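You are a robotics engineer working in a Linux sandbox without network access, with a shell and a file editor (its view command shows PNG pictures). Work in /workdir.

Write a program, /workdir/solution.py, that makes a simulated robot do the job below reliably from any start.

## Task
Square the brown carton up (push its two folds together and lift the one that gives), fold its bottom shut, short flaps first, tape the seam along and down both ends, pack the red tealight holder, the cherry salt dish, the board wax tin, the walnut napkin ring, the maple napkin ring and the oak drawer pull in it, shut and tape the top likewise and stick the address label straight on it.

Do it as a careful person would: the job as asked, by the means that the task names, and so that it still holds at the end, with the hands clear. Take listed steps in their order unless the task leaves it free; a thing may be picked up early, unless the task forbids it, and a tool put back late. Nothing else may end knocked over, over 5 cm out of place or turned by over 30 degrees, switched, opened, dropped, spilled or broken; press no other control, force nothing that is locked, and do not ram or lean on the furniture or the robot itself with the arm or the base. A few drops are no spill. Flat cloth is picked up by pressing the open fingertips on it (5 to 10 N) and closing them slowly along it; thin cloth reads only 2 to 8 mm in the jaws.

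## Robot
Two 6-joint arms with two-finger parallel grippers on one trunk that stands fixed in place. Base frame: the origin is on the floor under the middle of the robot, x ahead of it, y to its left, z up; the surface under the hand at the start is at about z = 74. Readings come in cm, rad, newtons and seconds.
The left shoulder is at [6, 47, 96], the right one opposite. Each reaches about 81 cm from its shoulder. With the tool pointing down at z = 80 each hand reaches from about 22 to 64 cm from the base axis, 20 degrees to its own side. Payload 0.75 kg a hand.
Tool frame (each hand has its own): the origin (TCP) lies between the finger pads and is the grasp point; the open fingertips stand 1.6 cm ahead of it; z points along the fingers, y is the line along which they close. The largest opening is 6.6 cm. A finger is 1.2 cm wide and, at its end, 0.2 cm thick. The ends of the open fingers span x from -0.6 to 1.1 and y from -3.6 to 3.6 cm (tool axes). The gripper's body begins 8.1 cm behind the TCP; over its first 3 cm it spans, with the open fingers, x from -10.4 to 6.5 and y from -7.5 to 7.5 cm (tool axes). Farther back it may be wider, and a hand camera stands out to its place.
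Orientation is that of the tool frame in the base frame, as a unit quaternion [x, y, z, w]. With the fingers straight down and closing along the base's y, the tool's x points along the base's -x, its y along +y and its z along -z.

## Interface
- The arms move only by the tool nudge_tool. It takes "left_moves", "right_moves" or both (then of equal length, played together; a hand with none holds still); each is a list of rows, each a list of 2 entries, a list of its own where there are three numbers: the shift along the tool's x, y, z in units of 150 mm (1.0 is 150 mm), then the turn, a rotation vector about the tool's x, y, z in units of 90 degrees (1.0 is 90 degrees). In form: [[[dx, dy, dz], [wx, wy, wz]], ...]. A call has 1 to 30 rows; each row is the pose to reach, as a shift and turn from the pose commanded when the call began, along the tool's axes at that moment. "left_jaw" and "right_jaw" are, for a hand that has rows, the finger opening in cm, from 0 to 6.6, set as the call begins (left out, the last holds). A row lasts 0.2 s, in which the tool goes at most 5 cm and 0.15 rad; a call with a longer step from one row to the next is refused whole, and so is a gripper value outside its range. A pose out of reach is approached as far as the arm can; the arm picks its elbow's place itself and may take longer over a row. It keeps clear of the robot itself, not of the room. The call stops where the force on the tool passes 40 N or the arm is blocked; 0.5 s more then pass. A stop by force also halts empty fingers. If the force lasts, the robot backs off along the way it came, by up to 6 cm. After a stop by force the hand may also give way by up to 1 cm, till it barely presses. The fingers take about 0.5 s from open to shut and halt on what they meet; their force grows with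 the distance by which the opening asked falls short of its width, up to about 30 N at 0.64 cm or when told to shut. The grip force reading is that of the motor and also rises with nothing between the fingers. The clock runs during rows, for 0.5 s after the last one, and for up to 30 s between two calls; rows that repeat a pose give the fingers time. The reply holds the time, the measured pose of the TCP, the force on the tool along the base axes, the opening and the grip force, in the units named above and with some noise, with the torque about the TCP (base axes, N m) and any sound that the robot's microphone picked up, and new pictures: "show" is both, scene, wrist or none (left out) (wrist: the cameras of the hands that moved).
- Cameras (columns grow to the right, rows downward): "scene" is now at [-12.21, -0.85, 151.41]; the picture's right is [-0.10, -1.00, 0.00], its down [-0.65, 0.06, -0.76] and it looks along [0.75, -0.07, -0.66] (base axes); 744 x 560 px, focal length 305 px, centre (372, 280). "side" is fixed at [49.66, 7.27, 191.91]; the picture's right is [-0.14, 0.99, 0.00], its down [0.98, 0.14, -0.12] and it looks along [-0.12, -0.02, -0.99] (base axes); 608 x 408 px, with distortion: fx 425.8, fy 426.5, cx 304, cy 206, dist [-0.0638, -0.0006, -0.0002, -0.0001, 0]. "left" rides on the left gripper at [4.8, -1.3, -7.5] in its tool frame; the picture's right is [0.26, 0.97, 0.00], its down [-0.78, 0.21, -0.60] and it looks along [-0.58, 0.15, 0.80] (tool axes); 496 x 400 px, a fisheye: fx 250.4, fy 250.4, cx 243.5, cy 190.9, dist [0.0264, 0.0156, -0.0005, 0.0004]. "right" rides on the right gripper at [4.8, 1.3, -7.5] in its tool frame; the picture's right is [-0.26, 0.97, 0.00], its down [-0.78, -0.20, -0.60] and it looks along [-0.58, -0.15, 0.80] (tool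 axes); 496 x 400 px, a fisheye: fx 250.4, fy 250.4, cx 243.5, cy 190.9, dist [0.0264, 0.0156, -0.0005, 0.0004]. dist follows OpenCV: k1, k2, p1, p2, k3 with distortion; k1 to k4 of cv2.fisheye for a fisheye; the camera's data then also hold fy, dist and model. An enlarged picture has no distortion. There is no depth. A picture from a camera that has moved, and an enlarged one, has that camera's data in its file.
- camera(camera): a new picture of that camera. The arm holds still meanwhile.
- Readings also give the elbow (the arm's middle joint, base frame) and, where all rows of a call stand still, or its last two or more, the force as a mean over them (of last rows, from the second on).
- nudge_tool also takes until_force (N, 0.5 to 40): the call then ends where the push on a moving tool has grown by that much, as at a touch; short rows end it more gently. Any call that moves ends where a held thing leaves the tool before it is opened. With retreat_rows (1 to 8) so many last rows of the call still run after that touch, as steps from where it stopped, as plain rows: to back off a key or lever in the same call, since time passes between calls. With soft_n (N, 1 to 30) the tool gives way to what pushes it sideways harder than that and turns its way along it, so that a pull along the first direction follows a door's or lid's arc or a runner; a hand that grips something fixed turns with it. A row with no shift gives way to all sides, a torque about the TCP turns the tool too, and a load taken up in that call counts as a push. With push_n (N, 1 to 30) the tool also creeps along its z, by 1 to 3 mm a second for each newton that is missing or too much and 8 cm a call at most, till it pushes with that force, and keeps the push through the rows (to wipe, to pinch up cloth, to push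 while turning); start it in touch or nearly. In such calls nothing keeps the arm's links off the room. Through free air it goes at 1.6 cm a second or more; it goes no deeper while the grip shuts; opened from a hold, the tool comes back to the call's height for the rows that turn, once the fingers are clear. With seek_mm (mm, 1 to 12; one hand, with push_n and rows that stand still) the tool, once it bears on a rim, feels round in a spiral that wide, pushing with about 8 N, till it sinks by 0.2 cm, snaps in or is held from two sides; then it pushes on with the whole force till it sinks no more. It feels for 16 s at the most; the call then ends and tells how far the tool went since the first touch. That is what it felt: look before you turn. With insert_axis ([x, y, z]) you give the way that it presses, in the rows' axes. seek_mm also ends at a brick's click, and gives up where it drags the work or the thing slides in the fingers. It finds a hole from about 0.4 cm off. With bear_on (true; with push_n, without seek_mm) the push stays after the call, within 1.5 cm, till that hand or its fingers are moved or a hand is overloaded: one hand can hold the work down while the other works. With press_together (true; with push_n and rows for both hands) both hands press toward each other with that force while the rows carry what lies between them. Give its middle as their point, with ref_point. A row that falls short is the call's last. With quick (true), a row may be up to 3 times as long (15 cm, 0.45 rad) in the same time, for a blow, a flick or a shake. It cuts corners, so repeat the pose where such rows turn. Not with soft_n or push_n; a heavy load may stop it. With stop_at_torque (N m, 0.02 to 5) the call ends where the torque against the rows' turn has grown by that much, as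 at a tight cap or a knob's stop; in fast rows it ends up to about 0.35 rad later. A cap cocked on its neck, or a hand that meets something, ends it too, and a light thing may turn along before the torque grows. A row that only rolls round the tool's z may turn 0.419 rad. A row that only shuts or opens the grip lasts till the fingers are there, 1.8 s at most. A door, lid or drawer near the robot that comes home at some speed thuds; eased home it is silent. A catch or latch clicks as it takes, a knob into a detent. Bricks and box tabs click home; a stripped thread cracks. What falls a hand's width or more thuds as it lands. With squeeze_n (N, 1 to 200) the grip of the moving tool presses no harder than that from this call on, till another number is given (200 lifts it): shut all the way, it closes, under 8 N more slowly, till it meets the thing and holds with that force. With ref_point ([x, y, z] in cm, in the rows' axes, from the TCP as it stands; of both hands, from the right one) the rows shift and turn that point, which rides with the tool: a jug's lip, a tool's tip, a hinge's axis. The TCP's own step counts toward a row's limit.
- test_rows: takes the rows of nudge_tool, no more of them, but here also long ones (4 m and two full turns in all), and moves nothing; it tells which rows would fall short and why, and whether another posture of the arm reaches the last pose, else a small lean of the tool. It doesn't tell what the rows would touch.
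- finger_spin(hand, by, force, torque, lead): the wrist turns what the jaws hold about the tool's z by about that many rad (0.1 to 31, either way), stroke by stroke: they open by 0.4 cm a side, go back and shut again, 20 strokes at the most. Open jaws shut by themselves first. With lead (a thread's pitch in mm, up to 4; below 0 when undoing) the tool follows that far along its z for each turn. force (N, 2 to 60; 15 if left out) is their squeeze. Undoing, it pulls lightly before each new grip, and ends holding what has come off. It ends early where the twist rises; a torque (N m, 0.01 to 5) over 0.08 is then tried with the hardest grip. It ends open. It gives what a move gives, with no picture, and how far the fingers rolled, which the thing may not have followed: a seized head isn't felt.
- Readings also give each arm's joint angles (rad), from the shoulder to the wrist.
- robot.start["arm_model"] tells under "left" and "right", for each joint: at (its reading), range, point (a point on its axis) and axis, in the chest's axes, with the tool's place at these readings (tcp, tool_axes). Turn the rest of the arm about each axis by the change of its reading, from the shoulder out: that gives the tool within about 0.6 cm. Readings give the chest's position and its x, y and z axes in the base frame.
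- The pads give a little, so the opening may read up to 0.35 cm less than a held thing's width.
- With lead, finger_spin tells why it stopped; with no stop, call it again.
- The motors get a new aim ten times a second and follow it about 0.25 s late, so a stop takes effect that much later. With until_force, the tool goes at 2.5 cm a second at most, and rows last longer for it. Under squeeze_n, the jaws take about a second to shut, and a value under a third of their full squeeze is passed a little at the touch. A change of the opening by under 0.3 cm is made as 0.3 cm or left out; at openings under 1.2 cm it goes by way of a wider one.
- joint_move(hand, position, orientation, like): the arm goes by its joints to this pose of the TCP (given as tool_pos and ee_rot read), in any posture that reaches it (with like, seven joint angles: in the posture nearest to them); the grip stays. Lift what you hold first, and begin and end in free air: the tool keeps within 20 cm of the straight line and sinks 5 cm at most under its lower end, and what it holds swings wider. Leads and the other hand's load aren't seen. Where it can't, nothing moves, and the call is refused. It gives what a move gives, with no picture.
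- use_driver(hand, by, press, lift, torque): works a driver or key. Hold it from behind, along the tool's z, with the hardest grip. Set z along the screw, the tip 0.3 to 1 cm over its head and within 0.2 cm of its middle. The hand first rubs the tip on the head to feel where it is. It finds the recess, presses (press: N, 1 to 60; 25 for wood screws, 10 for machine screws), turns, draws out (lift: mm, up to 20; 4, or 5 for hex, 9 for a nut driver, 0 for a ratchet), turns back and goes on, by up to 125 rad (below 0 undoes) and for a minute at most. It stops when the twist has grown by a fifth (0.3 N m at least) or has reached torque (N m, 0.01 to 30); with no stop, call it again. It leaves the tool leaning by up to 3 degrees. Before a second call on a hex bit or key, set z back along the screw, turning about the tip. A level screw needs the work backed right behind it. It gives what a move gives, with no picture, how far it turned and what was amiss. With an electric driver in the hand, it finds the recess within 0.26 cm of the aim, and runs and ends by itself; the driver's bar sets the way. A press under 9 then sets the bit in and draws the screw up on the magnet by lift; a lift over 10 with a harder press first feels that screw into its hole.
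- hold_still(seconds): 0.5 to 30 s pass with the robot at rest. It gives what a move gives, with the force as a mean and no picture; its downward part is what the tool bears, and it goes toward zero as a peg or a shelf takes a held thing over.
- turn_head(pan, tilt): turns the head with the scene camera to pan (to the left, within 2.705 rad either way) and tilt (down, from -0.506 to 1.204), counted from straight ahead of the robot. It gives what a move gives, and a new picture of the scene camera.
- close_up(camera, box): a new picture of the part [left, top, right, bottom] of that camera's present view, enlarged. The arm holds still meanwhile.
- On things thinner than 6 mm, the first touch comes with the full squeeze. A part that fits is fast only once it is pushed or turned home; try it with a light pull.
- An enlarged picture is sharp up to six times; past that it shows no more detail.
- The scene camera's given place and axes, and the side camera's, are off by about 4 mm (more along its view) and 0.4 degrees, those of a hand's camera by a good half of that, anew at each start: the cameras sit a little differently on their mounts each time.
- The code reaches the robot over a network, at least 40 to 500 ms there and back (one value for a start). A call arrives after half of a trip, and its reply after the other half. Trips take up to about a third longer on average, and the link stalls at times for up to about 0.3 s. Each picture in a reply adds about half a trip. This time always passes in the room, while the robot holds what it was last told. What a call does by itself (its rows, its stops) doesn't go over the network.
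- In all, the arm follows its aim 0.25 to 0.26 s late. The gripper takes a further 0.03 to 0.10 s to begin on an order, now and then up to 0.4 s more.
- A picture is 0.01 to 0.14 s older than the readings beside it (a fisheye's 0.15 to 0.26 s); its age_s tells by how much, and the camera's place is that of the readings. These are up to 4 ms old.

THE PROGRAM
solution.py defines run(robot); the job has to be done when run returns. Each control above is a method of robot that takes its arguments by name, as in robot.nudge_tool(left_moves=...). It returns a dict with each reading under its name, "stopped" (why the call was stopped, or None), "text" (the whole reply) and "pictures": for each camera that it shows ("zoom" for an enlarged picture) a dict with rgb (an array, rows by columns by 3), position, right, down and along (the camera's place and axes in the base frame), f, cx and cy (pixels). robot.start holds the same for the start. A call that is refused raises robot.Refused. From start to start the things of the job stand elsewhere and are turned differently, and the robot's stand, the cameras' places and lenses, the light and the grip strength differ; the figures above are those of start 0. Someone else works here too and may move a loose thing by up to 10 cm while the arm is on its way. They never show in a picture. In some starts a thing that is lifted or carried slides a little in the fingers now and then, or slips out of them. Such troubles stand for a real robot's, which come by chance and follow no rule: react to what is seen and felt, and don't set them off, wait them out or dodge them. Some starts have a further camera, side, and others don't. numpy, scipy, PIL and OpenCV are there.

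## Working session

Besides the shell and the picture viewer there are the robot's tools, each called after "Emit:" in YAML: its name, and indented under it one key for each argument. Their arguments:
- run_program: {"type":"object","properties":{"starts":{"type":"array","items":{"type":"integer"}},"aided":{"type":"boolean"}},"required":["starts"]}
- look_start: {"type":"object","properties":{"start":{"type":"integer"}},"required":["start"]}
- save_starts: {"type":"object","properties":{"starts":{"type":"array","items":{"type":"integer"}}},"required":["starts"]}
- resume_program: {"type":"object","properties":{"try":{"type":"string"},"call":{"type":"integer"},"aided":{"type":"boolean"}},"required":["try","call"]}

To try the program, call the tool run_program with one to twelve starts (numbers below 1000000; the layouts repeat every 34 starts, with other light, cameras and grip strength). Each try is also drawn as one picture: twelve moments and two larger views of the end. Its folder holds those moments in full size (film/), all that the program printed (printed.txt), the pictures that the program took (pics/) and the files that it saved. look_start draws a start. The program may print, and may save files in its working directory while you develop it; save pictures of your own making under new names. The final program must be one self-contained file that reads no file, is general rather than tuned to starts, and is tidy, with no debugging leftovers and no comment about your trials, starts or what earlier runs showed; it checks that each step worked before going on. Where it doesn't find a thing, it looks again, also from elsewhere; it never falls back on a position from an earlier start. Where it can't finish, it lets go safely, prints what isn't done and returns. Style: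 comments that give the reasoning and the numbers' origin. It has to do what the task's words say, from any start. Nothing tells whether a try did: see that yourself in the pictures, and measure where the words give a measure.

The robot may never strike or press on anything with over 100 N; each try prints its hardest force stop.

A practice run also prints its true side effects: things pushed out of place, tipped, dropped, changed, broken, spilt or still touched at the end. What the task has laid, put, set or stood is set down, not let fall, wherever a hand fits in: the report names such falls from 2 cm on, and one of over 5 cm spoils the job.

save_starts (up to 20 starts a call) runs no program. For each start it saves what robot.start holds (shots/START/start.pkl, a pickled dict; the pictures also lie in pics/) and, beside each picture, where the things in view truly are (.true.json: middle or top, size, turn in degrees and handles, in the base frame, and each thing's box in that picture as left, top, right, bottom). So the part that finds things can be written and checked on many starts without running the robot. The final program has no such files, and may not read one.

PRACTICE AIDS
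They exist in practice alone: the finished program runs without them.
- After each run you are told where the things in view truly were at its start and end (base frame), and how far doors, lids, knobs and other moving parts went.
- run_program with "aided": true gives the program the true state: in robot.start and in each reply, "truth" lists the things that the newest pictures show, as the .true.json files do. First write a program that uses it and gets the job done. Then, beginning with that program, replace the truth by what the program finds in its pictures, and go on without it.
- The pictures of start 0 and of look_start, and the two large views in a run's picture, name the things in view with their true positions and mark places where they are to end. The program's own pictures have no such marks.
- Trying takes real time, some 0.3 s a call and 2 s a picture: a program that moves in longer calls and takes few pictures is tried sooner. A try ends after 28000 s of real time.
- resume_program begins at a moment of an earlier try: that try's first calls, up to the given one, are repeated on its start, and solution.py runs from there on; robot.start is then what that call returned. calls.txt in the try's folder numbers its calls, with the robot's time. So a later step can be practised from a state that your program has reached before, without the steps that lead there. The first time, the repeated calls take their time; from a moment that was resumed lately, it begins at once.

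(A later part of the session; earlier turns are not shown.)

```bash
cd /workdir/dev/p; cat b_sight.py c_things.py
```

```text
# ---------------------------------------------------------------------------------------------
# Pictures
# ---------------------------------------------------------------------------------------------

class View:
    """A picture without distortion, and the camera that took it."""

    def __init__(self, picture, mount=np.zeros(6)):
        self.rgb = np.asarray(picture['rgb'], np.float32)
        self.size = vec(*self.rgb.shape[1::-1])
        self.f, self.centre = picture['f'], vec(picture['cx'], picture['cy'])
        self.given = vec(*picture['position']), np.array(
            [picture['right'], picture['down'], picture['along']], float)
        self.tinted = None
        self.remount(mount)

    def remount(self, mount):
        """Corrects the camera by a shift and a rotation vector in its own axes."""
        position, axes = self.given
        self.position, self.axes = position + mount[:3] @ axes, spin(mount[3:]).T @ axes

    def carried(self, read, true):
        """Moves the camera along with a hand, from that hand's read pose to its true one."""
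        R = true[1] @ read[1].T
        self.position, self.axes = true[0] + R @ (self.position - read[0]), self.axes @ R.T
        return self

    def project(self, points):
        local = (np.asarray(points, float) - self.position) @ self.axes.T
        return self.centre + self.f * local[..., :2] / local[..., 2:]

    def rays(self, pixels):
        flat = (np.asarray(pixels, float) - self.centre) / self.f
        return flat @ self.axes[:2] + self.axes[2]

    def onto(self, pixels, z):
        """Where these pixels lie if they show something at that height."""
        rays = self.rays(pixels)
        return self.position + rays * (z - self.position[2]) / rays[..., 2:]

    def scale(self, point):
        """Pixels to the cm at a point."""
        return self.f / ((point - self.position) @ self.axes[2])

    def tints(self):
        """Each pixel's tint (see Thing). Most of a picture of the work top is wood or card."""
        if self.tinted is None:
            tone = np.log(blurred(self.rgb, 1.0) + 10)
            tone = np.dstack([tone[..., 0] - tone[..., 1], tone[..., 2] - tone[..., 1], tone[..., 1]])
            wooden = (tone[..., 0] > 0.03) & (tone[..., 0] < 0.3) & (tone[..., 1] < -0.12)
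            self.tinted = tone - np.median(tone[wooden] if wooden.any() else tone[0], axis=0)
        return self.tinted

    def shows(self, pixels, margin=2):
        return np.all((pixels >= margin) & (pixels <= self.size - 1 - margin), axis=-1)


def sample(image, pixels):
    """The image's values at any array of (column, row)."""
    pixels = np.asarray(pixels, np.float32)
    flat = pixels.reshape(-1, 2)
    padded = np.resize(flat, (len(flat) // 512 + 1, 512, 2))  # remap wants a modest 2-D map
    values = cv2.remap(image, padded, None, cv2.INTER_LINEAR, borderMode=cv2.BORDER_REPLICATE)
    return values.reshape(-1, *image.shape[2:])[:len(flat)].reshape(
        pixels.shape[:-1] + image.shape[2:])


def blurred(image, sigma):
    return cv2.GaussianBlur(image, (0, 0), sigma)


def peaks(strength, steps):
    """For each row: the step of its highest value, refined by a parabola, and that value."""
    rows = np.arange(len(strength))
    best = np.argmax(strength[:, 1:-1], axis=1) + 1
    a, b, c = (strength[rows, best + i] for i in (-1, 0, 1))
    share = np.clip((a - c) / np.minimum(2 * (a - 2 * b + c), -1e-9), -0.5, 0.5)
    return steps[best] + share * (steps[1] - steps[0]), np.where((b >= a) & (b >= c), b, 0)


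# ---------------------------------------------------------------------------------------------
# Calibration: the open fingertips, seen by the scene camera, tie the arms and the camera together
# ---------------------------------------------------------------------------------------------

# The last 3 cm of the open finger on the tool's +y side, as measured in enlarged pictures: four
# corners at the tip, then four farther back. The other finger is its mirror image.
FINGER = np.array([[x, y, z] for z, xs, ys in ((1.6, (-0.16, 0.84), (3.3, 3.44)),
                                               (-1.4, (-1.26, 1.45), (3.61, 4.78)))
                   for x in xs for y in ys])


def finger_outline(view, pose, corners):
    """Points on a finger's outline as weights of its corners, and the outward normals there."""
    pixels = view.project(pose[0] + corners @ pose[1].T)
    hull = cv2.convexHull(pixels.astype(np.float32), returnPoints=False).ravel()
    weights, normals = [], []
    for a, b in zip(hull, np.roll(hull, -1)):
        along = pixels[b] - pixels[a]
        length = np.linalg.norm(along)
        if min(a, b) < 4 and length > 1:  # between two rear corners the finger goes on
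            count = int(length / 6) + 1
            for share in (np.arange(count) + 0.5) / count:
                weights.append(np.eye(8)[a] * (1 - share) + np.eye(8)[b] * share)
                normals.append(vec(along[1], -along[0]) / length)
    return np.array(weights), np.array(normals)


class FingerShot:
    """One picture of an open hand, with the joint angles at which it was taken."""

    def __init__(self, view, arm, q, fine):
        self.view, self.arm, self.q, self.fine = view, arm, q, fine
        # The fingers are nearly black. In the logarithm their edges look alike in any light.
        self.bright = blurred(view.rgb.max(axis=2), 0.8)
        self.tone = np.log(self.bright + 15)
        self.marks = None  # outline points in the tool frame, their normals, where they were seen

    def pose(self):
        p, R = self.arm.true_pose(self.q)
        return p + self.fine, R

    def outlines(self):
        p, R = self.pose()
        for corners in (FINGER, FINGER * vec(1, -1, 1)):
            weights, normals = finger_outline(self.view, (p, R), corners)
            points = weights @ corners
            yield points, normals, self.view.project(p + points @ R.T)

    def search(self, reach):
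        """Slides each finger's outline over the picture, up to reach cm, to its best fit."""
        tone = blurred(self.tone, 2.5)
        slope = np.dstack(np.gradient(tone)[::-1])
        span = np.arange(-1, 1, 2 / 70) * reach * self.view.scale(self.pose()[0])
        shifts = np.stack(np.meshgrid(span, span), -1).reshape(-1, 1, 2)
        marks = []
        for points, normals, pixels in self.outlines():
            rise = np.einsum('sij,ij->si', sample(slope, pixels + shifts), normals)
            fit = np.clip(rise / 0.07, -1, 1).mean(axis=1)
            if fit.max() > 0.55:
                marks.append((points, normals, pixels + shifts[np.argmax(fit)]))
        self.marks = [np.concatenate(column) for column in zip(*marks)]

    def snap(self, reach):
        """Looks for the step from dark to light within reach pixels of each outline point."""
        points, normals, pixels = (np.concatenate(column) for column in zip(*self.outlines()))
        steps = np.arange(-reach - 1, reach + 1.1, 0.5)
        across = pixels[:, None] + steps[:, None] * normals[:, None]
        offset, _ = peaks(np.gradient(sample(self.bright, across), axis=1), steps)
        seen = pixels + offset[:, None] * normals
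        inside, outside = (sample(self.tone, seen + k * normals) for k in (-2.5, 2.5))
        good = (outside - inside > 0.35) & (np.abs(offset) < reach) & self.view.shows(seen, 4)
        self.marks = [points[good], normals[good], seen[good]]

    def forget_picture(self):
        self.view.rgb = self.bright = self.tone = None

    def misses(self):
        """How far each mark lies off the outline, in pixels."""
        if not self.marks:
            return np.zeros(0)
        points, normals, seen = self.marks
        p, R = self.pose()
        return np.sum((self.view.project(p + points @ R.T) - seen) * normals, axis=1)


# ---------------------------------------------------------------------------------------------
# Finding things by their edges
# ---------------------------------------------------------------------------------------------

class Edges:
    """How well strokes in space agree with the edges in a picture.

    A stroke is a pair of points close together on an edge of a thing. Each pixel holds its edge's
    direction as (cos, sin) of twice the angle, so the lighter side doesn't matter. Its length
    levels off toward 1 above the contrast of wood grain, so one strong edge outweighs nothing.
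    """

    GRAIN = 0.002  # squared step of the log colour from pixel to pixel that counts half

    def __init__(self, view):
        self.view = view
        down, right = np.gradient(blurred(np.log(view.rgb + 10), 1.0), axis=(0, 1))
        field = np.dstack([(right ** 2 - down ** 2).sum(axis=2), 2 * (right * down).sum(axis=2)])
        field /= np.linalg.norm(field, axis=2, keepdims=True) + self.GRAIN
        field[[0, -1]] = field[:, [0, -1]] = 0
        self.fields = {0: field}

    def agreement(self, strokes, blur=0):
        """From -1 to 1 for each stroke; blur, in pixels, lets near misses count."""
        if blur not in self.fields:
            self.fields[blur] = blurred(self.fields[0], blur)
        ends = self.view.project(strokes)
        u, v = np.moveaxis(ends[..., 1, :] - ends[..., 0, :], -1, 0)
        found = sample(self.fields[blur], ends.mean(axis=-2))
        return (found[..., 0] * (v * v - u * u) - found[..., 1] * 2 * u * v) / (u * u + v * v + 1e-9)

    def sweep(self, strokes, shifts, blur):
        """The mean agreement of the strokes at each of many level shifts."""
        middles, ends = strokes.mean(axis=1), self.view.project(strokes)
        u, v = (ends[:, 1] - ends[:, 0]).T
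        wanted = np.column_stack([v * v - u * u, -2 * u * v]) / (u * u + v * v + 1e-9)[:, None]
        self.agreement(strokes, blur)
        found = sample(self.fields[blur], self.view.project(middles + shifts[:, None]))
        return np.einsum('sij,ij->s', found, wanted) / len(strokes)


def level_grid(reach_x, reach_y, step):
    xs, ys = (np.arange(-int(r / step), int(r / step) + 1) * step for r in (reach_x, reach_y))
    return np.array([(x, y, 0) for x in xs for y in ys])


def climb(merit, start, steps, rounds=4):
    """Pattern search: tries each value a step up and down, and halves the steps when none helps."""
    best, steps = np.array(start, float), np.array(steps, float)
    top = merit(best)
    for _ in range(rounds):
        for _ in range(12):
            before = top
            for change in np.diag(steps)[steps > 0]:
                for trial in (best + change, best - change):
                    value = merit(trial)
                    if value > top:
                        best, top = trial, value
                        break
            if top == before:
                break
        steps /= 2
    return best, top


def line(a, b, spacing=1.5):
    """Strokes along a straight edge."""
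    a, b = np.asarray(a, float), np.asarray(b, float)
    count = max(1, round(np.linalg.norm(b - a) / spacing))
    shares = (np.arange(count)[:, None] + vec(0.4, 0.6)) / count
    return a + shares[..., None] * (b - a)


def circle(centre, radius, first=0, last=360, count=20):
    """Strokes along a level circle, or the part of it between two headings."""
    angles = rad(first + (last - first) * (np.arange(count)[:, None] + vec(0.4, 0.6)) / count)
    return centre + radius * np.stack([np.cos(angles), np.sin(angles), 0 * angles], -1)


def placed(points, x, y, yaw):
    """Points of a thing's own frame, with that frame set on the table."""
    return points @ about_z(rad(yaw)).T + vec(x, y, TABLE)


# ---------------------------------------------------------------------------------------------
# The carton
# ---------------------------------------------------------------------------------------------

# The carton's make: inner length and width, the walls' height, the flaps' reach, the card's
# thickness. The short flaps' creases lie one card lower, so that they fold in under the long ones.
LENGTH, WIDTH, HEIGHT, FLAP, CARD = 22.0, 16.0, 10.1, 8.1, 0.35
LONG, SHORT = [0, 2], [1, 3]  # walls and their flaps, counted round the tube


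class Carton:
    """The carton's place and shape.

    Its state is x, y, yaw, the angle between a long and a short wall, and how far each flap is
    folded in: four at the tube's upper or far end, then four at its lower or near end. It either
    lies on a long wall, or stands with its tube's middle at a height over the table.
    """

    def __init__(self, state, height=None):
        self.state, self.height = np.array(state, float), height
        self.fit = 0.0
        x, y, self.yaw, self.corner = self.state[:4]
        self.flaps = self.state[4:8]
        self.e = heading(self.yaw)  # along the long walls
        self.n = left_of(self.e)
        if height is None:
            self.centre = vec(x, y, TABLE + CARD + WIDTH / 2 * np.sin(rad(self.corner)))
            self.axes = np.array([self.e, Z, self.n])
        else:
            self.centre = vec(x, y, TABLE + height)
            self.axes = np.array([self.e, self.n, Z])
        self.top = self.centre + (HEIGHT + CARD) / 2 * Z  # of a standing carton's shut flaps

    def changed(self, entries, values):
        state = self.state.copy()
        state[entries] = values
        return Carton(state, self.height)

    def creases(self):
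        """The tube's four inner corners, halfway along it."""
        long, short = LENGTH / 2 * X, WIDTH / 2 * heading(self.corner)
        corners = np.array([-long - short, long - short, long + short, short - long])
        return self.centre + corners @ self.axes

    def panels(self):
        """Corners of the four walls and the eight flaps, in the middle of the card."""
        first = self.creases()
        along = np.roll(first, -1, axis=0) - first
        way = along / np.linalg.norm(along, axis=1, keepdims=True)
        tube = self.axes[2]
        out = np.cross(way, tube) * np.linalg.det(self.axes)
        first = first + out * CARD / 2
        half = HEIGHT / 2 - CARD * vec(0, 1, 0, 1)[:, None]
        quads = [np.stack([first - half * tube, first + along - half * tube,
                           first + along + half * tube, first + half * tube], 1)]
        for end, angles in ((1, self.state[4:8]), (-1, self.state[8:])):
            angles = rad(angles)[:, None]
            reach = FLAP * (end * tube * np.cos(angles) - out * np.sin(angles))
            a = first + end * half * tube + 0.3 * way  # flaps are cut 0.3 narrower on each side
            b = a + along - 0.6 * way
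            quads.append(np.stack([a, b, b + reach, a + reach], 1))
        return np.concatenate(quads)

    def tracing(self, camera):
        """The edges that a camera sees: each stroke's weights of the corners, and its panel."""
        quads = self.panels()
        weights = []
        for index, quad in enumerate(quads):
            if index < 4:
                sides = [1] if index % 2 or self.corner > 15 else []
            else:
                sides = [1, 2, 3] + [0] * int(abs(self.state[index]) > 15)
            for side in sides:
                a, b = 4 * index + side, 4 * index + (side + 1) % 4
                length = np.linalg.norm(quad[side] - quad[(side + 1) % 4])
                weights.append(line(np.eye(48)[a], np.eye(48)[b], 1.5 * np.sqrt(2) / length))
        weights = np.concatenate(weights)
        points = weights.mean(axis=1) @ quads.reshape(-1, 3)
        rays = camera - points
        rays /= np.linalg.norm(rays, axis=1, keepdims=True)
        seen = points[:, 0] + rays[:, 0] * (DECK_TOP - points[:, 2]) / rays[:, 2] > DECK_FRONT
        for quad in quads:
            basis = np.linalg.inv([quad[1] - quad[0], quad[3] - quad[0],
                                   unit(np.cross(quad[1] - quad[0], quad[3] - quad[0]))])
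            local, slope = (points - quad[0]) @ basis, rays @ basis
            distance = -local[:, 2] / (slope[:, 2] + 1e-12)
            hit = local[:, :2] + slope[:, :2] * distance[:, None]
            seen &= ~((distance > 0.25) & np.all((hit > 0) & (hit < 1), axis=1))
        weights = weights[seen]
        return weights, np.argmax(weights[:, 0], axis=1) // 4

    def strokes(self, weights):
        return weights @ self.panels().reshape(-1, 3)

    def refined(self, edges, entries, steps):
        """The same carton with some entries of its state fitted to a picture."""
        carton = self
        for blur, share in ((3, 1), (1, 0.3)):
            weights = carton.tracing(edges.view.position)[0]

            def merit(values):
                return edges.agreement(self.changed(entries, values).strokes(weights), blur).mean()

            values, _ = climb(merit, carton.state[entries], np.multiply(steps, share), 3)
            carton = self.changed(entries, values)
        carton.fit = edges.agreement(carton.strokes(weights)).mean()
        return carton

    def located(self, edges, reach, turns):
        """The same carton, looked for within reach (x, y) of its place and at these turns."""
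        shifts = level_grid(*reach, 1.0)
        blur = round(0.45 * edges.view.scale(self.centre))
        leads = []
        for by in turns:
            turned = self.changed(2, self.yaw + by)
            strokes = turned.strokes(turned.tracing(edges.view.position)[0])
            scores = edges.sweep(strokes[::2], shifts, blur)
            x, y = self.state[:2] + shifts[np.argmax(scores), :2]
            leads.append((scores.max(), x, y, turned.yaw))
        found = [self.changed([0, 1, 2], lead[1:]).refined(edges, [0, 1, 2], [0.5, 0.5, 1.5])
                 for lead in sorted(leads)[-4:]]
        return max(found, key=lambda carton: carton.fit)


FLAT = [2] + [0] * 8  # the shape of the carton as it comes


# ---------------------------------------------------------------------------------------------
# The other things
# ---------------------------------------------------------------------------------------------

def block(low, high):
    return np.array(list(itertools.product(*zip(low, high))), float)


def lathed(*profile):
    """Points on a turned shape given as (radius, height) pairs."""
    return np.concatenate([circle(z * Z, r, count=24).mean(axis=1) for r, z in profile])


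def rectangle(x0, x1, y0, y1, z):
    corners = [(x0, y0, z), (x1, y0, z), (x1, y1, z), (x0, y1, z)]
    return np.concatenate([line(a, b, 1.0) for a, b in zip(corners, corners[1:] + corners[:1])])


def silhouette(view, points):
    """Strokes round the outline of a convex thing."""
    hull = cv2.convexHull(view.project(points).astype(np.float32), returnPoints=False).ravel()
    return np.concatenate([line(points[a], points[b], 0.8) for a, b in zip(hull, np.roll(hull, -1))])


class Thing:
    """A rigid thing on the table, known by its outline, some marks on it and its tint.

    All points are in the thing's own frame, with z from the table. A tint is the log of the
    colour less that of the table's wood, as (red - green, blue - green, green).
    """

    def __init__(self, name, solid, marks, spots, tint, bulk, period=0):
        self.name, self.solid, self.marks = name, solid, marks
        self.spots, self.tint = np.array(spots, float), vec(*tint)
        self.bulk = bulk      # rounded boxes that contain it: x from, to, y from, to, rounding, top
        self.period = period  # the turn after which it looks the same; 0 if it is round
        self.place = None     # x, y, yaw where it was last seen

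    def at(self, points):
        return placed(np.asarray(points, float), *self.place)

    def points(self):
        marks = self.marks.reshape(-1, 3)
        return self.at(marks if self.solid is None else np.concatenate([self.solid, marks]))

    def distance(self, points):
        """From each of the points to the thing."""
        own = (points - self.at(NONE)) @ about_z(rad(self.place[2]))
        gaps = []
        for x0, x1, y0, y1, rounding, top in self.bulk:
            aside = np.linalg.norm(own[..., :2] - np.clip(own[..., :2], (x0, y0), (x1, y1)), axis=-1)
            aside, above = aside - rounding, own[..., 2] - top
            gaps.append(np.where((aside > 0) & (above > 0), np.hypot(aside, above),
                                 np.maximum(aside, above)))
        return np.min(gaps, axis=0)

    def strokes(self, view, place):
        marks = placed(self.marks, *place)
        if self.solid is None:
            return marks
        return np.concatenate([silhouette(view, placed(self.solid, *place)), marks])

    def likeness(self, view, points):
        """How well the tint fits, from 0 to 1. Light and shade count less than hue."""
        off = (sample(view.tints(), view.project(points)) - self.tint) / vec(0.11, 0.11, 0.45)
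        return np.exp(-0.5 * np.sum(off ** 2, axis=-1)).mean(axis=-1)

    def find(self, edges, near, reach):
        """Its best place within reach (x, y) of a point, and its merit there, from 0 to 1."""
        view, shifts = edges.view, level_grid(*reach, 0.7)
        blur = round(0.3 * view.scale(vec(*near[:2], TABLE)))
        leads = []
        for yaw in np.arange(0, self.period, 5) if self.period else [0]:
            place = (*near[:2], yaw)
            likeness = self.likeness(view, placed(self.spots, *place) + shifts[:, None])
            likely = np.argsort(likeness)[-300:]
            scores = edges.sweep(self.strokes(view, place), shifts[likely], blur) * likeness[likely]
            leads += [(scores[i], *(near[:2] + shifts[likely[i], :2]), yaw)
                      for i in np.argsort(scores)[-3:]]
        return max((self.refine(edges, lead[1:]) for lead in sorted(leads)[-3:]), key=lambda f: f[1])

    def refine(self, edges, place):
        for blur, step in ((3, 0.4), (1, 0.1)):
            x, y, yaw = place
            own = (self.strokes(edges.view, place) - vec(x, y, TABLE)) @ about_z(rad(yaw))
            place, _ = climb(lambda at: edges.agreement(placed(own, *at), blur).mean(), place,
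                             [step, step, 5 * step * bool(self.period)], 3)
        agreement = edges.agreement(placed(own, *place)).mean()
        return place, agreement * np.sqrt(self.likeness(edges.view, placed(self.spots, *place)))


BOARD = 1.2  # the goods wait on a board this thick


def ring_of_spots(radius, z):
    return circle(z * Z, radius, count=10).mean(axis=1)


def good(name, profile, mark, spot, tint):
    """A round ware, from its profile and the radii of a circle and of its tint on its top."""
    radius, top = max(r for r, _ in profile), BOARD + profile[-1][1]
    marks = circle(top * Z, mark) if mark else np.zeros((0, 2, 3))
    return Thing(name, lathed(*[(r, BOARD + z) for r, z in profile]), marks,
                 ring_of_spots(spot, top), tint, [(0, 0, 0, 0, radius, top)])


# Sizes and tints are those of the wares, the gun and the label as the scene camera shows them.
def make_goods():
    barrel = [(2.1, 0), (2.44, 1), (2.44, 2), (2.1, 3)]
    top = BOARD + 3.4
    return [
        good('cherry salt dish', [(2.1, 0), (2.77, 0.75), (2.77, 3)], 2.33, 2.55, (0.19, -0.02, -0.16)),
        Thing('red tealight holder', block((-2.6, -2.6, BOARD), (2.6, 2.6, top)), circle(top * Z, 2),
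              ring_of_spots(2.3, top), (0.4, 0.19, -0.58), [(-2.6, 2.6, -2.6, 2.6, 0, top)], 90),
        good('board wax tin', [(2.6, 0), (2.7, 2.3)], 2.3, 1.8, (-0.4, 0.1, -0.3)),
        good('walnut napkin ring', barrel, 1.68, 1.85, (-0.01, 0.17, -0.48)),
        good('oak drawer pull', [(2.08, 2.9), (1.3, 3.5)], None, 1.0, (0, 0, -0.09)),
        good('maple napkin ring', barrel, 1.68, 1.85, (-0.11, 0.15, 0.24))]


def make_board():
    spots = [(x, y, BOARD) for x in (-8.2, 0, 8.2) for y in (-12.2, -4.4, 4.4, 12.2)]
    return Thing('board of goods', None, rectangle(-9, 9, -13, 13, BOARD), spots,
                 (-0.28, 0.2, -0.35), [(-9, 9, -13, 13, 0, BOARD)], 180)


def make_gun():
    """The tape gun on its side: origin under the roll's hub, x from the handle to the roller."""
    marks = np.concatenate([circle(5.3 * Z, 3.75), circle(5.3 * Z, 5.4),
                            circle(vec(10.6, -6, 5.4), 1.22, count=10)])
    spots = list(ring_of_spots(2.5, 5.3)) + [(x, -2.6, 4.5) for x in range(-17, -7, 2)]
    bulk = [(0, 0, 0, 0, 5.4, 5.8), (5, 10, -6, -2, 2, 5.8), (-18, -5, -2.6, -2.6, 1.2, 4.7),
            (-7, -4, -2, 2, 0, 0.5)]
    return Thing('tape gun', block((-18.85, -3.6, 1.7), (-6.2, -1.6, 4.5)), marks, spots,
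                 (0.79, 0.2, -0.8), bulk, 360)


def make_label():
    """The label in its feeder: origin under the label's middle, its free end toward -x."""
    marks = np.concatenate([rectangle(-5, 5, -3.5, 3.5, 7.5), rectangle(-2.6, 9.15, -5.9, 5.9, 7.3)[12:36]])
    spots = [(x, y, 7.5) for x in (-4.5, -1, 1.5, 4.5) for y in (-3.1, 3.1)]
    return Thing('address label', None, marks, spots, (-0.17, 0.26, 0.56),
                 [(-5, 9.3, -6, 6, 0, 7.6)], 360)
```

```bash
cd /workdir/dev/p; cat d_bench.py
```

```text
# ---------------------------------------------------------------------------------------------
# The bench: what stands where, and how the arms and the camera really sit
# ---------------------------------------------------------------------------------------------

def hand_points(opening):
    """Points on the outside of a gripper, in its tool frame."""
    points = [(x, side * (opening / 2 + y), z) for side in (1, -1)
              for z, xs, y in ((1.6, (-0.2, 0.9), 0.15), (-1.4, (-1.3, 1.5), 1.5),
                               (-3.2, (-2.1, 2.1), 2.4), (-5, (-2.9, 2.9), 2.8)) for x in xs]
    for xs, ys, zs in (((-3, 3), np.linspace(-7.6, 7.6, 7), (-7.5, -10)),       # the fingers' rail
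                       ((4.3, 6.3), (-2.3, 0, 2.3), (-7.3, -9.5)),              # the hand camera
                       ((-6, -9, -11.5), (-2.3, 2.3), (-8.3, -12.5)),           # a block opposite it
                       ((-3.5, 0, 3.5), (-3.5, 0, 3.5), (-14, -17, -20))):      # the wrist
        points += itertools.product(xs, ys, zs)
    return np.array(points, float)


def read_pose(reading, arm):
    return (vec(*reading[arm.name + '_tool_pos']),
            Rotation.from_quat(reading[arm.name + '_ee_rot']).as_matrix())


def park(arm):
    """Where a hand waits, out of the camera's view of the table."""
    return vec(25, 44 * arm.side, 104), DOWN


class Bench:
    """Knows the table's things and keeps the calibration."""

    # Fingertip x, y (toward the hand's own side) and z, the wrist's lean along x and along that y,
    # and the hand's yaw. Chosen so that the camera sees both tips and each joint's error shows.
    SHOWS = [(24, 37, 88, 15, -20, 20), (33, 29, 87, 25, 25, 0), (42, 38, 87, 30, 25, 0),
             (45, 38, 87, -15, 15, 60), (30, 23, 87, -5, 35, 20), (24, 28, 102, -10, 20, 40),
             (25, 23, 102, 15, 5, 60), (29, 9, 96, 25, 25, 20), (45, 4, 88, -5, 0, 0),
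             (27, 1, 88, 15, 35, 10), (29, -14, 88, 15, 30, 10), (27, -10, 102, 15, 30, -10)]
    # How large the errors are expected to be, after the robot's description: see Arm.calibrate
    # and View.remount for their order.
    ARM_ERRORS = np.r_[rad([1, 0.7, 0.7, 3, 3, 3]), 0.8, 0.8, 0.4, rad([0.3, 0.3])]
    ERRORS = np.r_[ARM_ERRORS, ARM_ERRORS, 0.4, 0.4, 0.6, rad([0.4, 0.4, 0.4])]

    def __init__(self, body):
        self.body = body
        self.errors = np.zeros(28)  # in units of ERRORS
        self.shots, self.touches = [], []
        self.whole = None
        self.goods, self.board, self.gun, self.label = (
            make_goods(), make_board(), make_gun(), make_label())
        self.carton = None
        self.front = self.back = None  # x of the table's front edge and of the standing card

    # ----- looking -----

    def face_table(self):
        self.whole = self.body.call('turn_head', pan=0, tilt=0.8)['pictures']['scene']

    def close_up(self, camera, size, pixels, spare):
        low, high = pixels.min(axis=0), pixels.max(axis=0)
        part = size * np.clip(np.max((high - low + 2 * spare) / size), 1 / 6, 0.99)
        corner = np.clip((low + high - part) / 2, 0, size - 1 - part)
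        box = [int(v) for v in np.r_[corner, corner + part]]
        return self.body.call('close_up', camera=camera, box=box)['pictures']['zoom']

    def view(self, points, margin=0):
        """A close-up by the scene camera that shows the points with a margin in cm."""
        points = np.reshape(points, (-1, 3))
        mount = (self.errors * self.ERRORS)[22:]
        whole = View(self.whole, mount)
        spare = margin * whole.scale(points.mean(axis=0))
        return View(self.close_up('scene', whole.size, whole.project(points), spare), mount)

    def hand_view(self, arm, points, margin=0):
        """Likewise by a hand's camera, a fisheye: its pixels grow with the angle from its axis."""
        start, (p, R) = self.body.start, self.body.pose(arm)
        whole = View(start['pictures'][arm.name]).carried(read_pose(start, arm), (p, R))
        local = (np.reshape(points, (-1, 3)) - whole.position) @ whole.axes.T
        aside = np.linalg.norm(local[:, :2], axis=1, keepdims=True)
        pixels = whole.centre + whole.f * np.arctan2(aside, local[:, 2:]) * local[:, :2] / aside
        spare = margin * whole.f / np.linalg.norm(local.mean(axis=0))
        picture = self.close_up(arm.name, whole.size, pixels, spare)
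        return View(picture).carried(read_pose(self.body.reading, arm), (p, R))

    def edges(self, points, margin=0):
        return Edges(self.view(points, margin))

    def retire(self, *arms):
        arms = arms or self.body.arms
        ways = {arm.name: self.body.arc(arm, park(arm)) for arm in arms if arm.q[4] > 0}
        if ways:
            self.body.move(**ways, step=4.8, twist=0.14)
        for arm in arms:
            if arm.q[4] <= 0:  # only a move by the joints passes safely through the straight wrist
                self.body.swing(arm, park(arm), like=arm.NATURAL)

    def anchor(self):
        """Parks both hands by absolute moves; the rows of later calls build on these."""
        self.retire()
        for arm in self.body.arms:
            self.body.swing(arm, park(arm))

    def spot(self, thing, reach=3.0):
        """Finds a thing near where it was, else as far off as someone may have moved it."""
        near = vec(*thing.place[:2])
        corners = thing.points()
        for reach in (reach, 12.0):
            place, merit = thing.find(self.edges(corners, reach), near, (reach, reach))
            if merit > 0.4:
                thing.place = place
                return
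        raise Trouble(f"the {thing.name} can't be seen")

    def see_carton(self, shape=(), reach=2.0, least=0.4):
        """Finds the carton again, farther afield if need be, and fits the named state entries."""
        for reach, turns in ((reach, (-4, 0, 4)), (12, range(-45, 46, 5))):
            edges = self.edges(self.carton.panels(), reach + 1)
            carton = self.carton.located(edges, (reach, reach), turns)
            if shape:
                carton = carton.refined(edges, [0, 1, 2, *shape], [0.4, 0.4, 1] + [4] * len(shape))
            log_seen(carton)
            if carton.fit > least:
                self.carton = carton
                return edges
        raise Trouble("the carton isn't where or how it should be")

    def survey(self):
        """Finds everything on the table; the hands are out of the way."""
        edges = self.edges([(21, 0, TABLE), (78, 0, TABLE), (45, -66, TABLE), (45, 60, TABLE)])
        self.front, self.back = self.table_front(edges), self.card_front(edges.view)
        for thing, near, reach in ((self.board, (50, 30), (22, 28)), (self.gun, (48, -25), (20, 25)),
                                   (self.label, (52, -45), (22, 22))):
            thing.place = thing.find(edges, vec(*near), reach)[0]
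            self.spot(thing)
        edges = self.edges(self.board.at(self.board.spots), 6)
        for ware in self.goods:
            ware.place, merit = ware.find(edges, self.board.place[:2], (16, 16))
            if merit < 0.5:
                self.spot(ware)
        edges = self.edges(block((22, -36, TABLE), (66, 36, TABLE)))
        self.carton = Carton([44, 0, 0] + FLAT).located(edges, (16, 22), range(-180, 180, 3))
        self.see_carton()

    @staticmethod
    def table_front(edges):
        """The farthest long edge across the view; the deck hides the table nearer than x = 22."""
        shifts = np.arange(22, 34, 0.25)[:, None] * X
        scores = np.max([edges.sweep(line(vec(-lean, -40, TABLE), vec(lean, 40, TABLE)), shifts, 1)
                         for lean in np.arange(-2, 2.1, 0.25)], axis=0)
        return np.max(shifts[scores > 0.7, 0], initial=22.0)

    @staticmethod
    def card_front(view):
        """The nearest wide patch of white behind the carton: the foot of the instruction card."""
        xs, ys = np.arange(50, 76.0), np.arange(-30, 21.0)
        tints = sample(view.tints(), view.project(np.stack(np.meshgrid(xs, ys, TABLE), -1)[:, :, 0]))
        white = np.linalg.norm(tints[..., :2] - (-0.17, 0.26), axis=-1) < 0.12
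        return np.min(xs[ndimage.binary_opening(white, np.ones((9, 2))).any(axis=0)], initial=76.0)

    def room(self, points, without=()):
        """The least distance from points (last but one axis) to what is not to be touched."""
        things = [self.board, self.gun, self.label] + self.goods
        gaps = [thing.distance(points) for thing in things if thing not in without]
        gaps.append(np.maximum(points[..., 0] - DECK_FRONT, points[..., 2] - DECK_TOP) - 1)
        gaps.append(self.back - points[..., 0] + 99 * (points[..., 1] > 25))
        return np.min(gaps, axis=(0, -1))

    # ----- calibrating -----

    def calibrate(self):
        """Shows the camera each open hand in twelve poses and fits the errors to what it saw."""
        body = self.body
        for arm in body.arms:
            for x, y, z, ahead, aside, yaw in self.SHOWS:
                R = frame_zy(leaning((X, ahead), (arm.side * Y, aside)), heading(90 + arm.side * yaw))
                pose = tip_at(vec(x, arm.side * y, z), R)
                body.go(arm, body.arc(arm, pose), step=4.8, twist=0.14, hold=1,
                        **{arm.name + '_jaw': 6.6})
                view = self.view(pose[0], 8)
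                self.shots.append(FingerShot(view, arm, *body.joints(arm)))
            self.retire(arm)
        for shot in self.shots:
            shot.search(2.8)  # the tips lie up to 2.5 cm from where they are read
        for noise in (15, 5):
            self.adjust(noise)
        for reach, noise in ((12, 3), (6, 1.5), (3, 1)):
            for shot in self.shots:
                shot.snap(reach)
            self.adjust(noise)
        for arm in body.arms:
            misses = np.concatenate([shot.misses() for shot in self.shots if shot.arm is arm])
            if np.sum(np.abs(misses) < 1) < 200:  # of some 800 outline points
                raise Trouble(f'the {arm.name} fingers could not be made out')
        for shot in self.shots:
            shot.forget_picture()

    def adjust(self, noise=1.0):
        """Least squares over the finger outlines, the touches of the table and the priors."""
        def apply(errors):
            errors = errors * self.ERRORS
            self.body.left.calibrate(errors[:11])
            self.body.right.calibrate(errors[11:22])
            for shot in self.shots:
                shot.view.remount(errors[22:])

        def residuals(errors):
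            apply(errors)
            misses = np.concatenate([shot.misses() for shot in self.shots]) / noise
            # Stray marks count little, and about nine neighbouring marks make one measurement.
            misses = np.sign(misses) * np.sqrt(2 * np.log1p(misses ** 2 / 2)) / 3
            heights = [lowest(*arm.true_pose(q)) + fine[2] - TABLE for arm, q, fine in self.touches]
            return np.r_[misses, np.divide(heights, 0.06), errors]

        self.errors = least_squares(residuals, self.errors, max_nfev=25, ftol=1e-4).x
        apply(self.errors)
        for arm in self.body.arms:
            arm.aim = arm.true_pose(arm.q) + arm.aim[2:]


def lowest(p, R):
    """Height of the shut fingertips' lowest corner."""
    return (p + block((-0.16, -0.14, 1.6), (0.84, 0.14, 1.6)) @ R.T)[:, 2].min()
```

```bash
cd /workdir/dev/p; cat e_square.py f_turn.py
```

```text
# ---------------------------------------------------------------------------------------------
# What all steps of the job share
# ---------------------------------------------------------------------------------------------

def level(v):
    return vec(v[0], v[1], 0)


def poke(arm, point, force=NONE):
    """Fingertips at a point, as upright as the arm's reach of 60 cm to the wrist allows."""
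    outward = level(point - arm.shoulder)
    lean = deg(np.arcsin(np.clip((np.linalg.norm(outward) - 55) / 21.6, 0.1, 0.6)))
    return tip_at(point, frame_zx(leaning((-unit(outward), lean)), -outward), force)


def raised(pose, by):
    return pose[0] + by * Z, pose[1]


class Step:
    def __init__(self, bench):
        self.bench, self.body = bench, bench.body
        self.left, self.right = self.body.arms

    @property
    def carton(self):
        return self.bench.carton

    def hands(self, poses, **options):
        """Moves both hands through a list of (left pose, right pose)."""
        self.body.move(*map(list, zip(*poses)), **options)

    def reach(self, poses, **options):
        """Takes both hands to poses through free air."""
        self.body.move(*(self.body.arc(arm, pose) for arm, pose in zip(self.body.arms, poses)),
                       step=4.8, twist=0.14, **options)

    def fly(self, arm, pose, **options):
        """Takes one hand to a pose through free air."""
        self.body.go(arm, self.body.arc(arm, pose), step=4.8, twist=0.14, **options)

    def rise(self, by, *arms):
        self.body.move(**{arm.name: raised(arm.aim, by) for arm in arms or self.body.arms}, step=2)


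# ---------------------------------------------------------------------------------------------
# Squaring the carton up
# ---------------------------------------------------------------------------------------------

CORNER = vec(0.84, 0, 1.6)  # the corner of the shut fingertips on their steeper side


def chisel(point, way, tilt, force=NONE):
    """Shut fingers that lean back from a push along a way, their leading corner at a point."""
    R = frame_zx(leaning((-way, tilt)), way)
    return point - R @ CORNER, R, force


class Squaring(Step):
    # The flat carton opens only if it is pushed close to its creases. The left one is 0.3 cm over
    # the table, and so is the corner of a 1 cm wide fingertip that stands on it at this tilt.
    TILT = 17

    def fold_poses(self, carton, gaps, height, force=NONE):
        """Both hands out from the flat carton's folds, their corners at a height."""
        return [chisel(level(fold) + (TABLE + height) * Z - gap * way, way, self.TILT, force)
                for fold, way, gap in zip(carton.creases()[::2], (carton.e, -carton.e), gaps)]

    def squeezing_place(self):
        """How to move the flat carton, by as little as will do, so that both hands fit beside it."""
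        bench, here = self.bench, self.carton.state[:3]
        outline = rectangle(-19, 19, -13.2, 13.2, 0.5).mean(axis=1)[::2]
        poses = self.fold_poses(Carton([0, 0, 0] + FLAT), (0.5, 2), 0.3)
        hands = np.concatenate([p + hand_points(0) @ R.T for p, R, _ in poses]) - TABLE * Z
        hands = hands[hands[:, 2] < 10]
        tips = np.array([(-20, 0, 0), (21.5, 0, 0)])
        yaws = [here[2]] + list(range(-114, -65, 6))
        spots = np.array(list(itertools.product(here[0] + np.arange(-15, 9), here[1] + np.arange(-12, 13), [0])))
        options = []
        for yaw in yaws:
            def at(points):
                return placed(points, 0, 0, yaw) + spots[:, None]

            room = np.min([bench.room(at(hands)), bench.room(at(outline)) + 1,
                           at(tips)[..., 0].min(axis=1) - bench.front - 1, spots[:, 0] - 31], axis=0)
            effort = np.hypot(*(spots[:, :2] - here[:2]).T) + 0.25 * abs(wrap(yaw - here[2]))
            merit = np.minimum(room, 2.2) - 0.04 * effort + 2.0 * (effort < 0.01) * (room > 0.9)
            options += [(m, r, x, y, yaw) for m, r, (x, y, _) in zip(merit, room, spots)]
        options.sort(reverse=True)
        tight = min(bench.room(placed(outline, *here)), 0.3) - 0.5
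        for _, room, *place in options[:1500]:
            change = np.r_[place[:2] - here[:2], wrap(place[2] - here[2])]
            poses = self.fold_poses(Carton(place + FLAT), (0.5, 2), 0.3)
            if (abs(wrap(place[2] + 90)) < 35 and
                    all(arm.ease(*pose[:2]) > 10 for arm, pose in zip(self.body.arms, poses)) and
                    all(bench.room(placed(outline, *(here + change * i / 8))) > tight for i in range(1, 8))):
                log('place', here, change, f'room {room:.1f}')
                return change
        raise Trouble('there is no room for the hands beside the carton')

    def drag(self, change):
        """Slides and turns the flat carton under both hands, which grip card better than wood does."""
        carton = self.carton
        spots = [level(carton.centre + along * carton.e) + (TABLE + top) * Z
                 for along, top in ((-14.5, 0.8), (11, 1.15))]
        if spots[0][1] < spots[1][1] - 10:
            spots.reverse()

        def pressing(share, lift, force=0, rubbing=0):
            poses = []
            for arm, spot in zip(self.body.arms, spots):
                lever = turn(Z, change[2] * share) @ (spot - carton.centre)
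                way = level(change) + rad(change[2]) * left_of(lever)
                poses.append(poke(arm, carton.centre + lever + share * level(change) + lift * Z,
                                  force * Z - rubbing * way / max(np.linalg.norm(way), 2)))
            return poses

        self.reach(pressing(0, 10), left_jaw=0, right_jaw=0)
        self.hands([pressing(0, 1), pressing(0, 0, 7)], step=1.5, hold=1)
        self.hands([pressing(share, 0, 7, 4) for share in np.linspace(0, 1, 9)] + [pressing(1, 0, 7)],
                   step=1, hold=1)
        self.hands([pressing(1, 1), pressing(1, 10)], step=2)
        self.bench.retire()
        self.bench.carton = carton.changed([0, 1, 2], carton.state[:3] + change)

    def make_room(self):
        for _ in range(5):
            change = self.squeezing_place()
            if np.abs(change).max() < 0.01:
                return
            self.drag(change)
            self.bench.see_carton()

    def feel_table(self):
        """Sets both tips down beside the folds; the touch ties the calibration to the table."""
        body, gaps = self.body, (0.6, 1.8)
        self.reach(self.fold_poses(self.carton, gaps, 10), left_jaw=0, right_jaw=0)
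        self.hands([self.fold_poses(self.carton, gaps, height) for height in (3, 1.2)], step=1.5)
        heights = None
        for force in (2, 5, 8, 11):
            self.hands([self.fold_poses(self.carton, gaps, 0.2, force * Z)], step=0.4)
            before, heights = heights, np.array([lowest(*body.pose(arm)) - TABLE for arm in body.arms])
            if before is not None and np.all(before - heights < 0.06):
                break
        log('touch', force, heights)
        if np.abs(heights).max() > 0.5:  # the calibration is better than that
            return False
        self.bench.touches += [(arm, *body.joints(arm)) for arm in body.arms]
        self.bench.adjust()
        return True

    def corners(self):
        return [p + R @ CORNER for p, R in map(self.body.pose, self.body.arms)]

    def squeeze(self, height):
        """Pushes the folds together and lifts the right one. Tells whether the carton gave.

        The left tip stays on the table as a stop. The right one comes in clear of it, since a tip
        that is pushed over the table digs in, and meets its fold at the given height.
        """
        body, u = self.body, self.carton.e
        stop = self.corners()[0]
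        fold = level(stop) + TABLE * Z + (LENGTH + WIDTH) * u

        def right(gap, height, force=NONE):
            return chisel(fold + gap * u + height * Z, -u, self.TILT, force)

        aim = height
        for _ in range(3):
            body.go(self.right, [right(2.4, aim + 1.5), right(2, aim + 0.4)], step=0.8)
            aim -= self.corners()[1][2] - TABLE - height - 0.4
            body.go(self.right, right(0.9, aim), step=0.4)
            miss = self.corners()[1][2] - TABLE - height
            if abs(miss) < 0.12:
                break
            aim -= miss
        body.go(self.right, right(0, aim, 1.5 * u), step=0.4)
        log_fold(self, f'met {aim:.2f}')

        def pushing(force, angle):
            gap, lift = WIDTH * (np.cos(rad(angle)) - 1), WIDTH * np.sin(rad(angle - 2))
            diagonal = (LENGTH + WIDTH + gap) * u + lift * Z
            push = force * unit(diagonal)
            poses = chisel(stop, u, self.TILT, 7 * Z - push), right(gap, aim + lift, push - (angle == 2) * Z)
            return poses, np.linalg.norm(diagonal)

        for force, angle in ((18, 2), (18, 7), (18, 14), (16, 22), (14, 33)):
            poses, span = pushing(force, angle)
            self.hands([poses], step=0.5, hold=1)
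            log_fold(self, f'F{force} {angle}')
            left, right_corner = self.corners()
            spare = np.linalg.norm(right_corner - left) - span
            if spare < -0.9:  # a tip has slipped off
                return False
        if spare > 0.9:  # it has been lifted as a whole
            self.hands([pushing(force, angle)[0] for force, angle in ((8, 20), (6, 4), (0, 2))], step=0.8)
        return spare <= 0.9

    def open_up(self, goal):
        """Takes the right fold round the crease next to it, past square to the card's stop.

        The creases spring back by 45 degrees, so 135 leaves 90. Meanwhile both hands slide the
        carton to a goal (x, y, yaw). The left hand has to lean away from the rising wall, and it
        climbs the wall to keep its body over the goods.
        """
        left, right = self.corners()
        yaw = azimuth(right - left)
        end = vec(*goal[:2], 0) - LENGTH / 2 * heading(goal[2])

        def at(angle):
            share = np.interp(angle, [33, 65], [0, 1])
            u = heading(yaw + share * wrap(goal[2] - yaw))
            A = level(left + share * (end - left)) + (TABLE + CARD) * Z
            wall = u * np.cos(rad(angle)) + Z * np.sin(rad(angle))
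            C = A + LENGTH * u + WIDTH * wall
            diagonal = np.interp(angle, [33, 50, 90, 105], [12, 8, 5, 0]) * unit(C - A)
            down = np.interp(angle, [60, 85, 100, 135], [0, 12, 12, 8]) * Z
            climb_by = np.interp(angle, [50, 78], [0, 4])
            hold = A + climb_by * wall + np.interp(angle, [33, 40, 55], [0, 0.25, 0.3]) * (Z - u * (angle > 50))
            return (chisel(hold, u, np.interp(angle, [50, 78], [self.TILT, 30]), -(diagonal @ u) * u),
                    chisel(C, -u, self.TILT, diagonal + down))

        for angles in ((37, 41, 45, 50), (55, 60, 65, 70), (74, 78, 82, 86)):
            self.hands([at(angle) for angle in angles], step=1)
            log_fold(self, f'arc {angles[-1]}')
        p, R, _ = self.left.aim
        u = heading(goal[2])
        self.body.go(self.left, [(p - 2 * u + 2 * Z, R), (p - 10 * u + 14 * Z, R)], step=2)
        self.bench.retire(self.left)
        self.body.go(self.right, [at(angle)[1] for angle in range(90, 141, 5)], step=1)
        log_fold(self, 'arc 140')
        self.body.wait(12)
        self.body.go(self.right, [(p + 1.5 * Z, R) for p, R, _ in (at(a)[1] for a in range(135, 85, -10))], step=1)
        self.body.shift(self.right, 4 * u + 6 * Z, step=1.5)
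        self.bench.retire(self.right)
        self.bench.carton = Carton([*goal, 90] + [0] * 8)

    def run(self):
        for height in (0.78, 0.65, 0.9, 0.7, 0.85):  # the right fold spans 0.55 to 1.15
            self.make_room()
            if self.feel_table() and self.squeeze(height):
                break
            self.rise(10)
            self.bench.retire()
            self.bench.see_carton()
        else:
            raise Trouble("the carton didn't open")
        self.open_up((38, min(self.carton.centre[1] + 4, 7), -90))
        self.bench.see_carton(shape=[3], reach=4)


# ---------------------------------------------------------------------------------------------
# Turning the carton: first onto its top flaps, later over onto its taped bottom
# ---------------------------------------------------------------------------------------------

ON_FLAPS, UPRIGHT = HEIGHT / 2 + FLAP, HEIGHT / 2 + CARD / 2  # heights of the tube's middle


def flanks(middle, yaw, roll, tilt=0, gap=0, force=0, load=NONE):
    """Both hands level against the long walls. At roll 0 their fingers are side by side."""
    e = heading(yaw)
    n = left_of(e)
    return [tip_at(middle + side * n * (WIDTH / 2 + CARD + gap),
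                   turn(e, side * tilt) @ turn(n, -roll) @ frame_zx(-side * n, -Z),
                   side * force * n + load) for side in (1, -1)]


class Turning(Step):
    SQUEEZE = 10  # lifts the carton by friction and doesn't dent it
    # Where the upright carton is held: so high and with the hands so tilted that they stay over the
    # deck and the neighbours, and still flat enough for the tips to grip.
    HIGH_UP, TILT = 9.2, 12

    def free_place(self, along=None, pull=0.15):
        """Where the carton can stand: x, y, yaw. With along, the hands hold it that far from its middle.

        The right arm can take the gun down both end walls, and the left one reaches all of the
        carton, only near (36, 0) with the seam at -30 degrees. The pull says how much that counts.
        """
        bench = self.bench
        spots = np.array(list(itertools.product(np.arange(35.5, 42), np.arange(-7.0, 7), [0])))
        points = rectangle(-11.4, 11.4, -8.4, 8.4, 0.5).mean(axis=1)[::2]
        if along is not None:
            points = np.concatenate([points] + [
                p + hand_points(4.5) @ R.T for gap in (0, 2)
                for p, R, _ in flanks(vec(along, 0, self.HIGH_UP), 0, 0, self.TILT, gap)])
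        options = []
        for yaw in range(-36, -11, 3):
            room = np.minimum(bench.room(placed(points, 0, 0, yaw) + spots[:, None]),
                              spots[:, 0] - bench.front - 6)
            merit = np.minimum(room, 1.5) - pull * (np.hypot(spots[:, 0] - 36, spots[:, 1]) + abs(yaw + 30) / 3)
            options += [(m, r, x, y, yaw) for m, r, (x, y, _) in zip(merit, room, spots)]
        log('free place', np.round(max(options), 1))
        return list(max(options)[2:])

    def stand_on_top_flaps(self):
        """The left hand takes the lying carton by its uppermost bottom flap and hangs it upright."""
        body, left, lying = self.body, self.left, self.carton
        standing = Carton(self.free_place() + [lying.corner] + [0] * 8, ON_FLAPS)
        along = HEIGHT / 2 + 5.2  # from the wall's middle to the grip, 3 cm in from the flap's edge
        grip = lying.panels()[2].mean(axis=0) - along * lying.n
        hang = standing.panels()[2].mean(axis=0) + along * Z
        # The hand comes from the left, where its arm is, and tilted, to keep its rail off the deck.
        flat = frame_zy(turn(Z, -30) @ lying.n, Z)
        R = turn(lying.e, -12) @ flat
        hung = (np.column_stack([standing.e, -Z, standing.n]) @
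                np.column_stack([lying.e, lying.n, Z]).T @ flat)
        back = grip - 7 * R[:, 2]
        self.fly(left, (back + 14 * Z, R), left_jaw=5)
        body.go(left, [(back + 2 * Z, R), (back, R), (grip + 0.2 * Z, R)], step=2)
        body.jaws(left, 0, rows=5, squeeze_n=200)
        log_hand(self, 'gripped', left)
        left.load = [(-1.0 * Z, vec(0, 0, 9))]
        body.go(left, (grip + 14 * Z, R), step=1.5)
        body.go(left, [(hang + 7 * Z, hung), (hang + 2 * Z, hung)], step=2, twist=0.1)
        left.load = []
        body.go(left, (hang - 0.2 * Z, hung, 1.5 * Z), step=0.6)
        log_hand(self, 'down', left)
        body.jaws(left, 4)
        clear = hang - 6 * hung[:, 2]
        body.go(left, [(clear, hung), (clear + 3 * Z + 10 * standing.n, hung)], step=2)
        self.bench.retire(left)
        self.bench.carton = standing
        self.bench.see_carton(shape=[3])

    def quarter_turn(self, grip, yaw, extent, goal, goal_yaw, tilt):
        """Takes the carton between both hands, rolls it toward the robot and sets it down.

        The extent is how far the carton reaches from the grip: back, ahead and down. It stays
        just clear of the table all the way.
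        """
        back, ahead, down = extent
        self.hands([flanks(grip, yaw, -90, gap=gap) for gap in (2, 0)], step=1.2)
        self.hands([flanks(grip, yaw, -90, force=self.SQUEEZE)], hold=1)
        log_hand(self, 'squeezed', self.left, self.right)
        poses = []
        for share in np.linspace(0, 1, 10):
            roll = rad(90 * share)
            middle = level(grip + (goal - grip) * share) + (TABLE + 2 + back * np.sin(roll) + down * np.cos(roll)) * Z
            poses.append(flanks(middle, yaw + (goal_yaw - yaw) * share, 90 * share - 90,
                                tilt * share ** 2, force=self.SQUEEZE))
        self.hands(poses, step=1.5, twist=0.09)
        self.hands([flanks(goal - 0.2 * Z, goal_yaw, 0, tilt, force=self.SQUEEZE, load=Z)], step=0.6)
        log_hand(self, 'set down', self.left, self.right)
        self.hands([flanks(goal, goal_yaw, 0, tilt, gap) for gap in (0, 2)], step=1)

    def turn_over(self):
        """Two quarter turns, with a rest on the end wall between them: the wrists can't roll more."""
        carton = self.carton
        height, along = self.HIGH_UP, -2.5  # on its end, the carton is held well over its neighbours
        x, y, yaw = self.free_place(along, pull=0.02)
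        half = LENGTH / 2 + CARD
        grip = carton.top - 4 * Z - along * carton.e
        above = flanks(grip + 9 * Z, carton.yaw, -90, 0, 4)
        self.body.swing(self.right, (above[1][0] - 12 * carton.n + 4 * Z, above[1][1]), like=self.right.FLIPPED)
        self.reach(above, left_jaw=4.5, right_jaw=4.5)
        rest_yaw = -15
        rest = vec(max(x - 3, self.bench.front + 6), (y + carton.centre[1]) / 2, TABLE + half - along)
        self.quarter_turn(grip, carton.yaw, (half - along, half + along, grip[2] - TABLE), rest, rest_yaw, 0)
        grip = rest + (height - 4) * heading(rest_yaw)
        self.hands([flanks(rest + 2.5 * Z, rest_yaw, 0, gap=2), flanks(grip + 2.5 * Z, rest_yaw, -90, gap=2)],
                   twist=0.14)
        goal = vec(x, y, TABLE + height) + along * heading(yaw)
        self.quarter_turn(grip, rest_yaw, (height, 0, half - along), goal, yaw, self.TILT)
        self.bench.carton = Carton([x, y, yaw, 180 - carton.corner] + [0] * 4 + [90] * 4, UPRIGHT)
        self.slide(self.free_place(4))
        self.bench.see_carton(shape=[4, 5, 6, 7], reach=3)

    def slide(self, place):
        """With the hands beside the upright carton: takes it beyond its middle and moves it a little."""
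        def holding(carton, up=0, **how):
            grip = level(carton.centre) + 4 * carton.e + (TABLE + self.HIGH_UP + up) * Z
            return flanks(grip, carton.yaw, 0, self.TILT, **how)

        here, there = self.carton, self.carton.changed([0, 1, 2], place)
        self.hands([holding(here, gap=2), holding(here)], step=1.2)
        self.hands([holding(here, force=self.SQUEEZE)], hold=1)
        self.hands([holding(there, force=self.SQUEEZE)], step=0.7, twist=0.03)
        self.hands([holding(there), holding(there, gap=2)], step=1)
        self.hands([holding(there, 18, gap=5)], step=2.5)
        self.bench.retire()
        self.bench.carton = there
```

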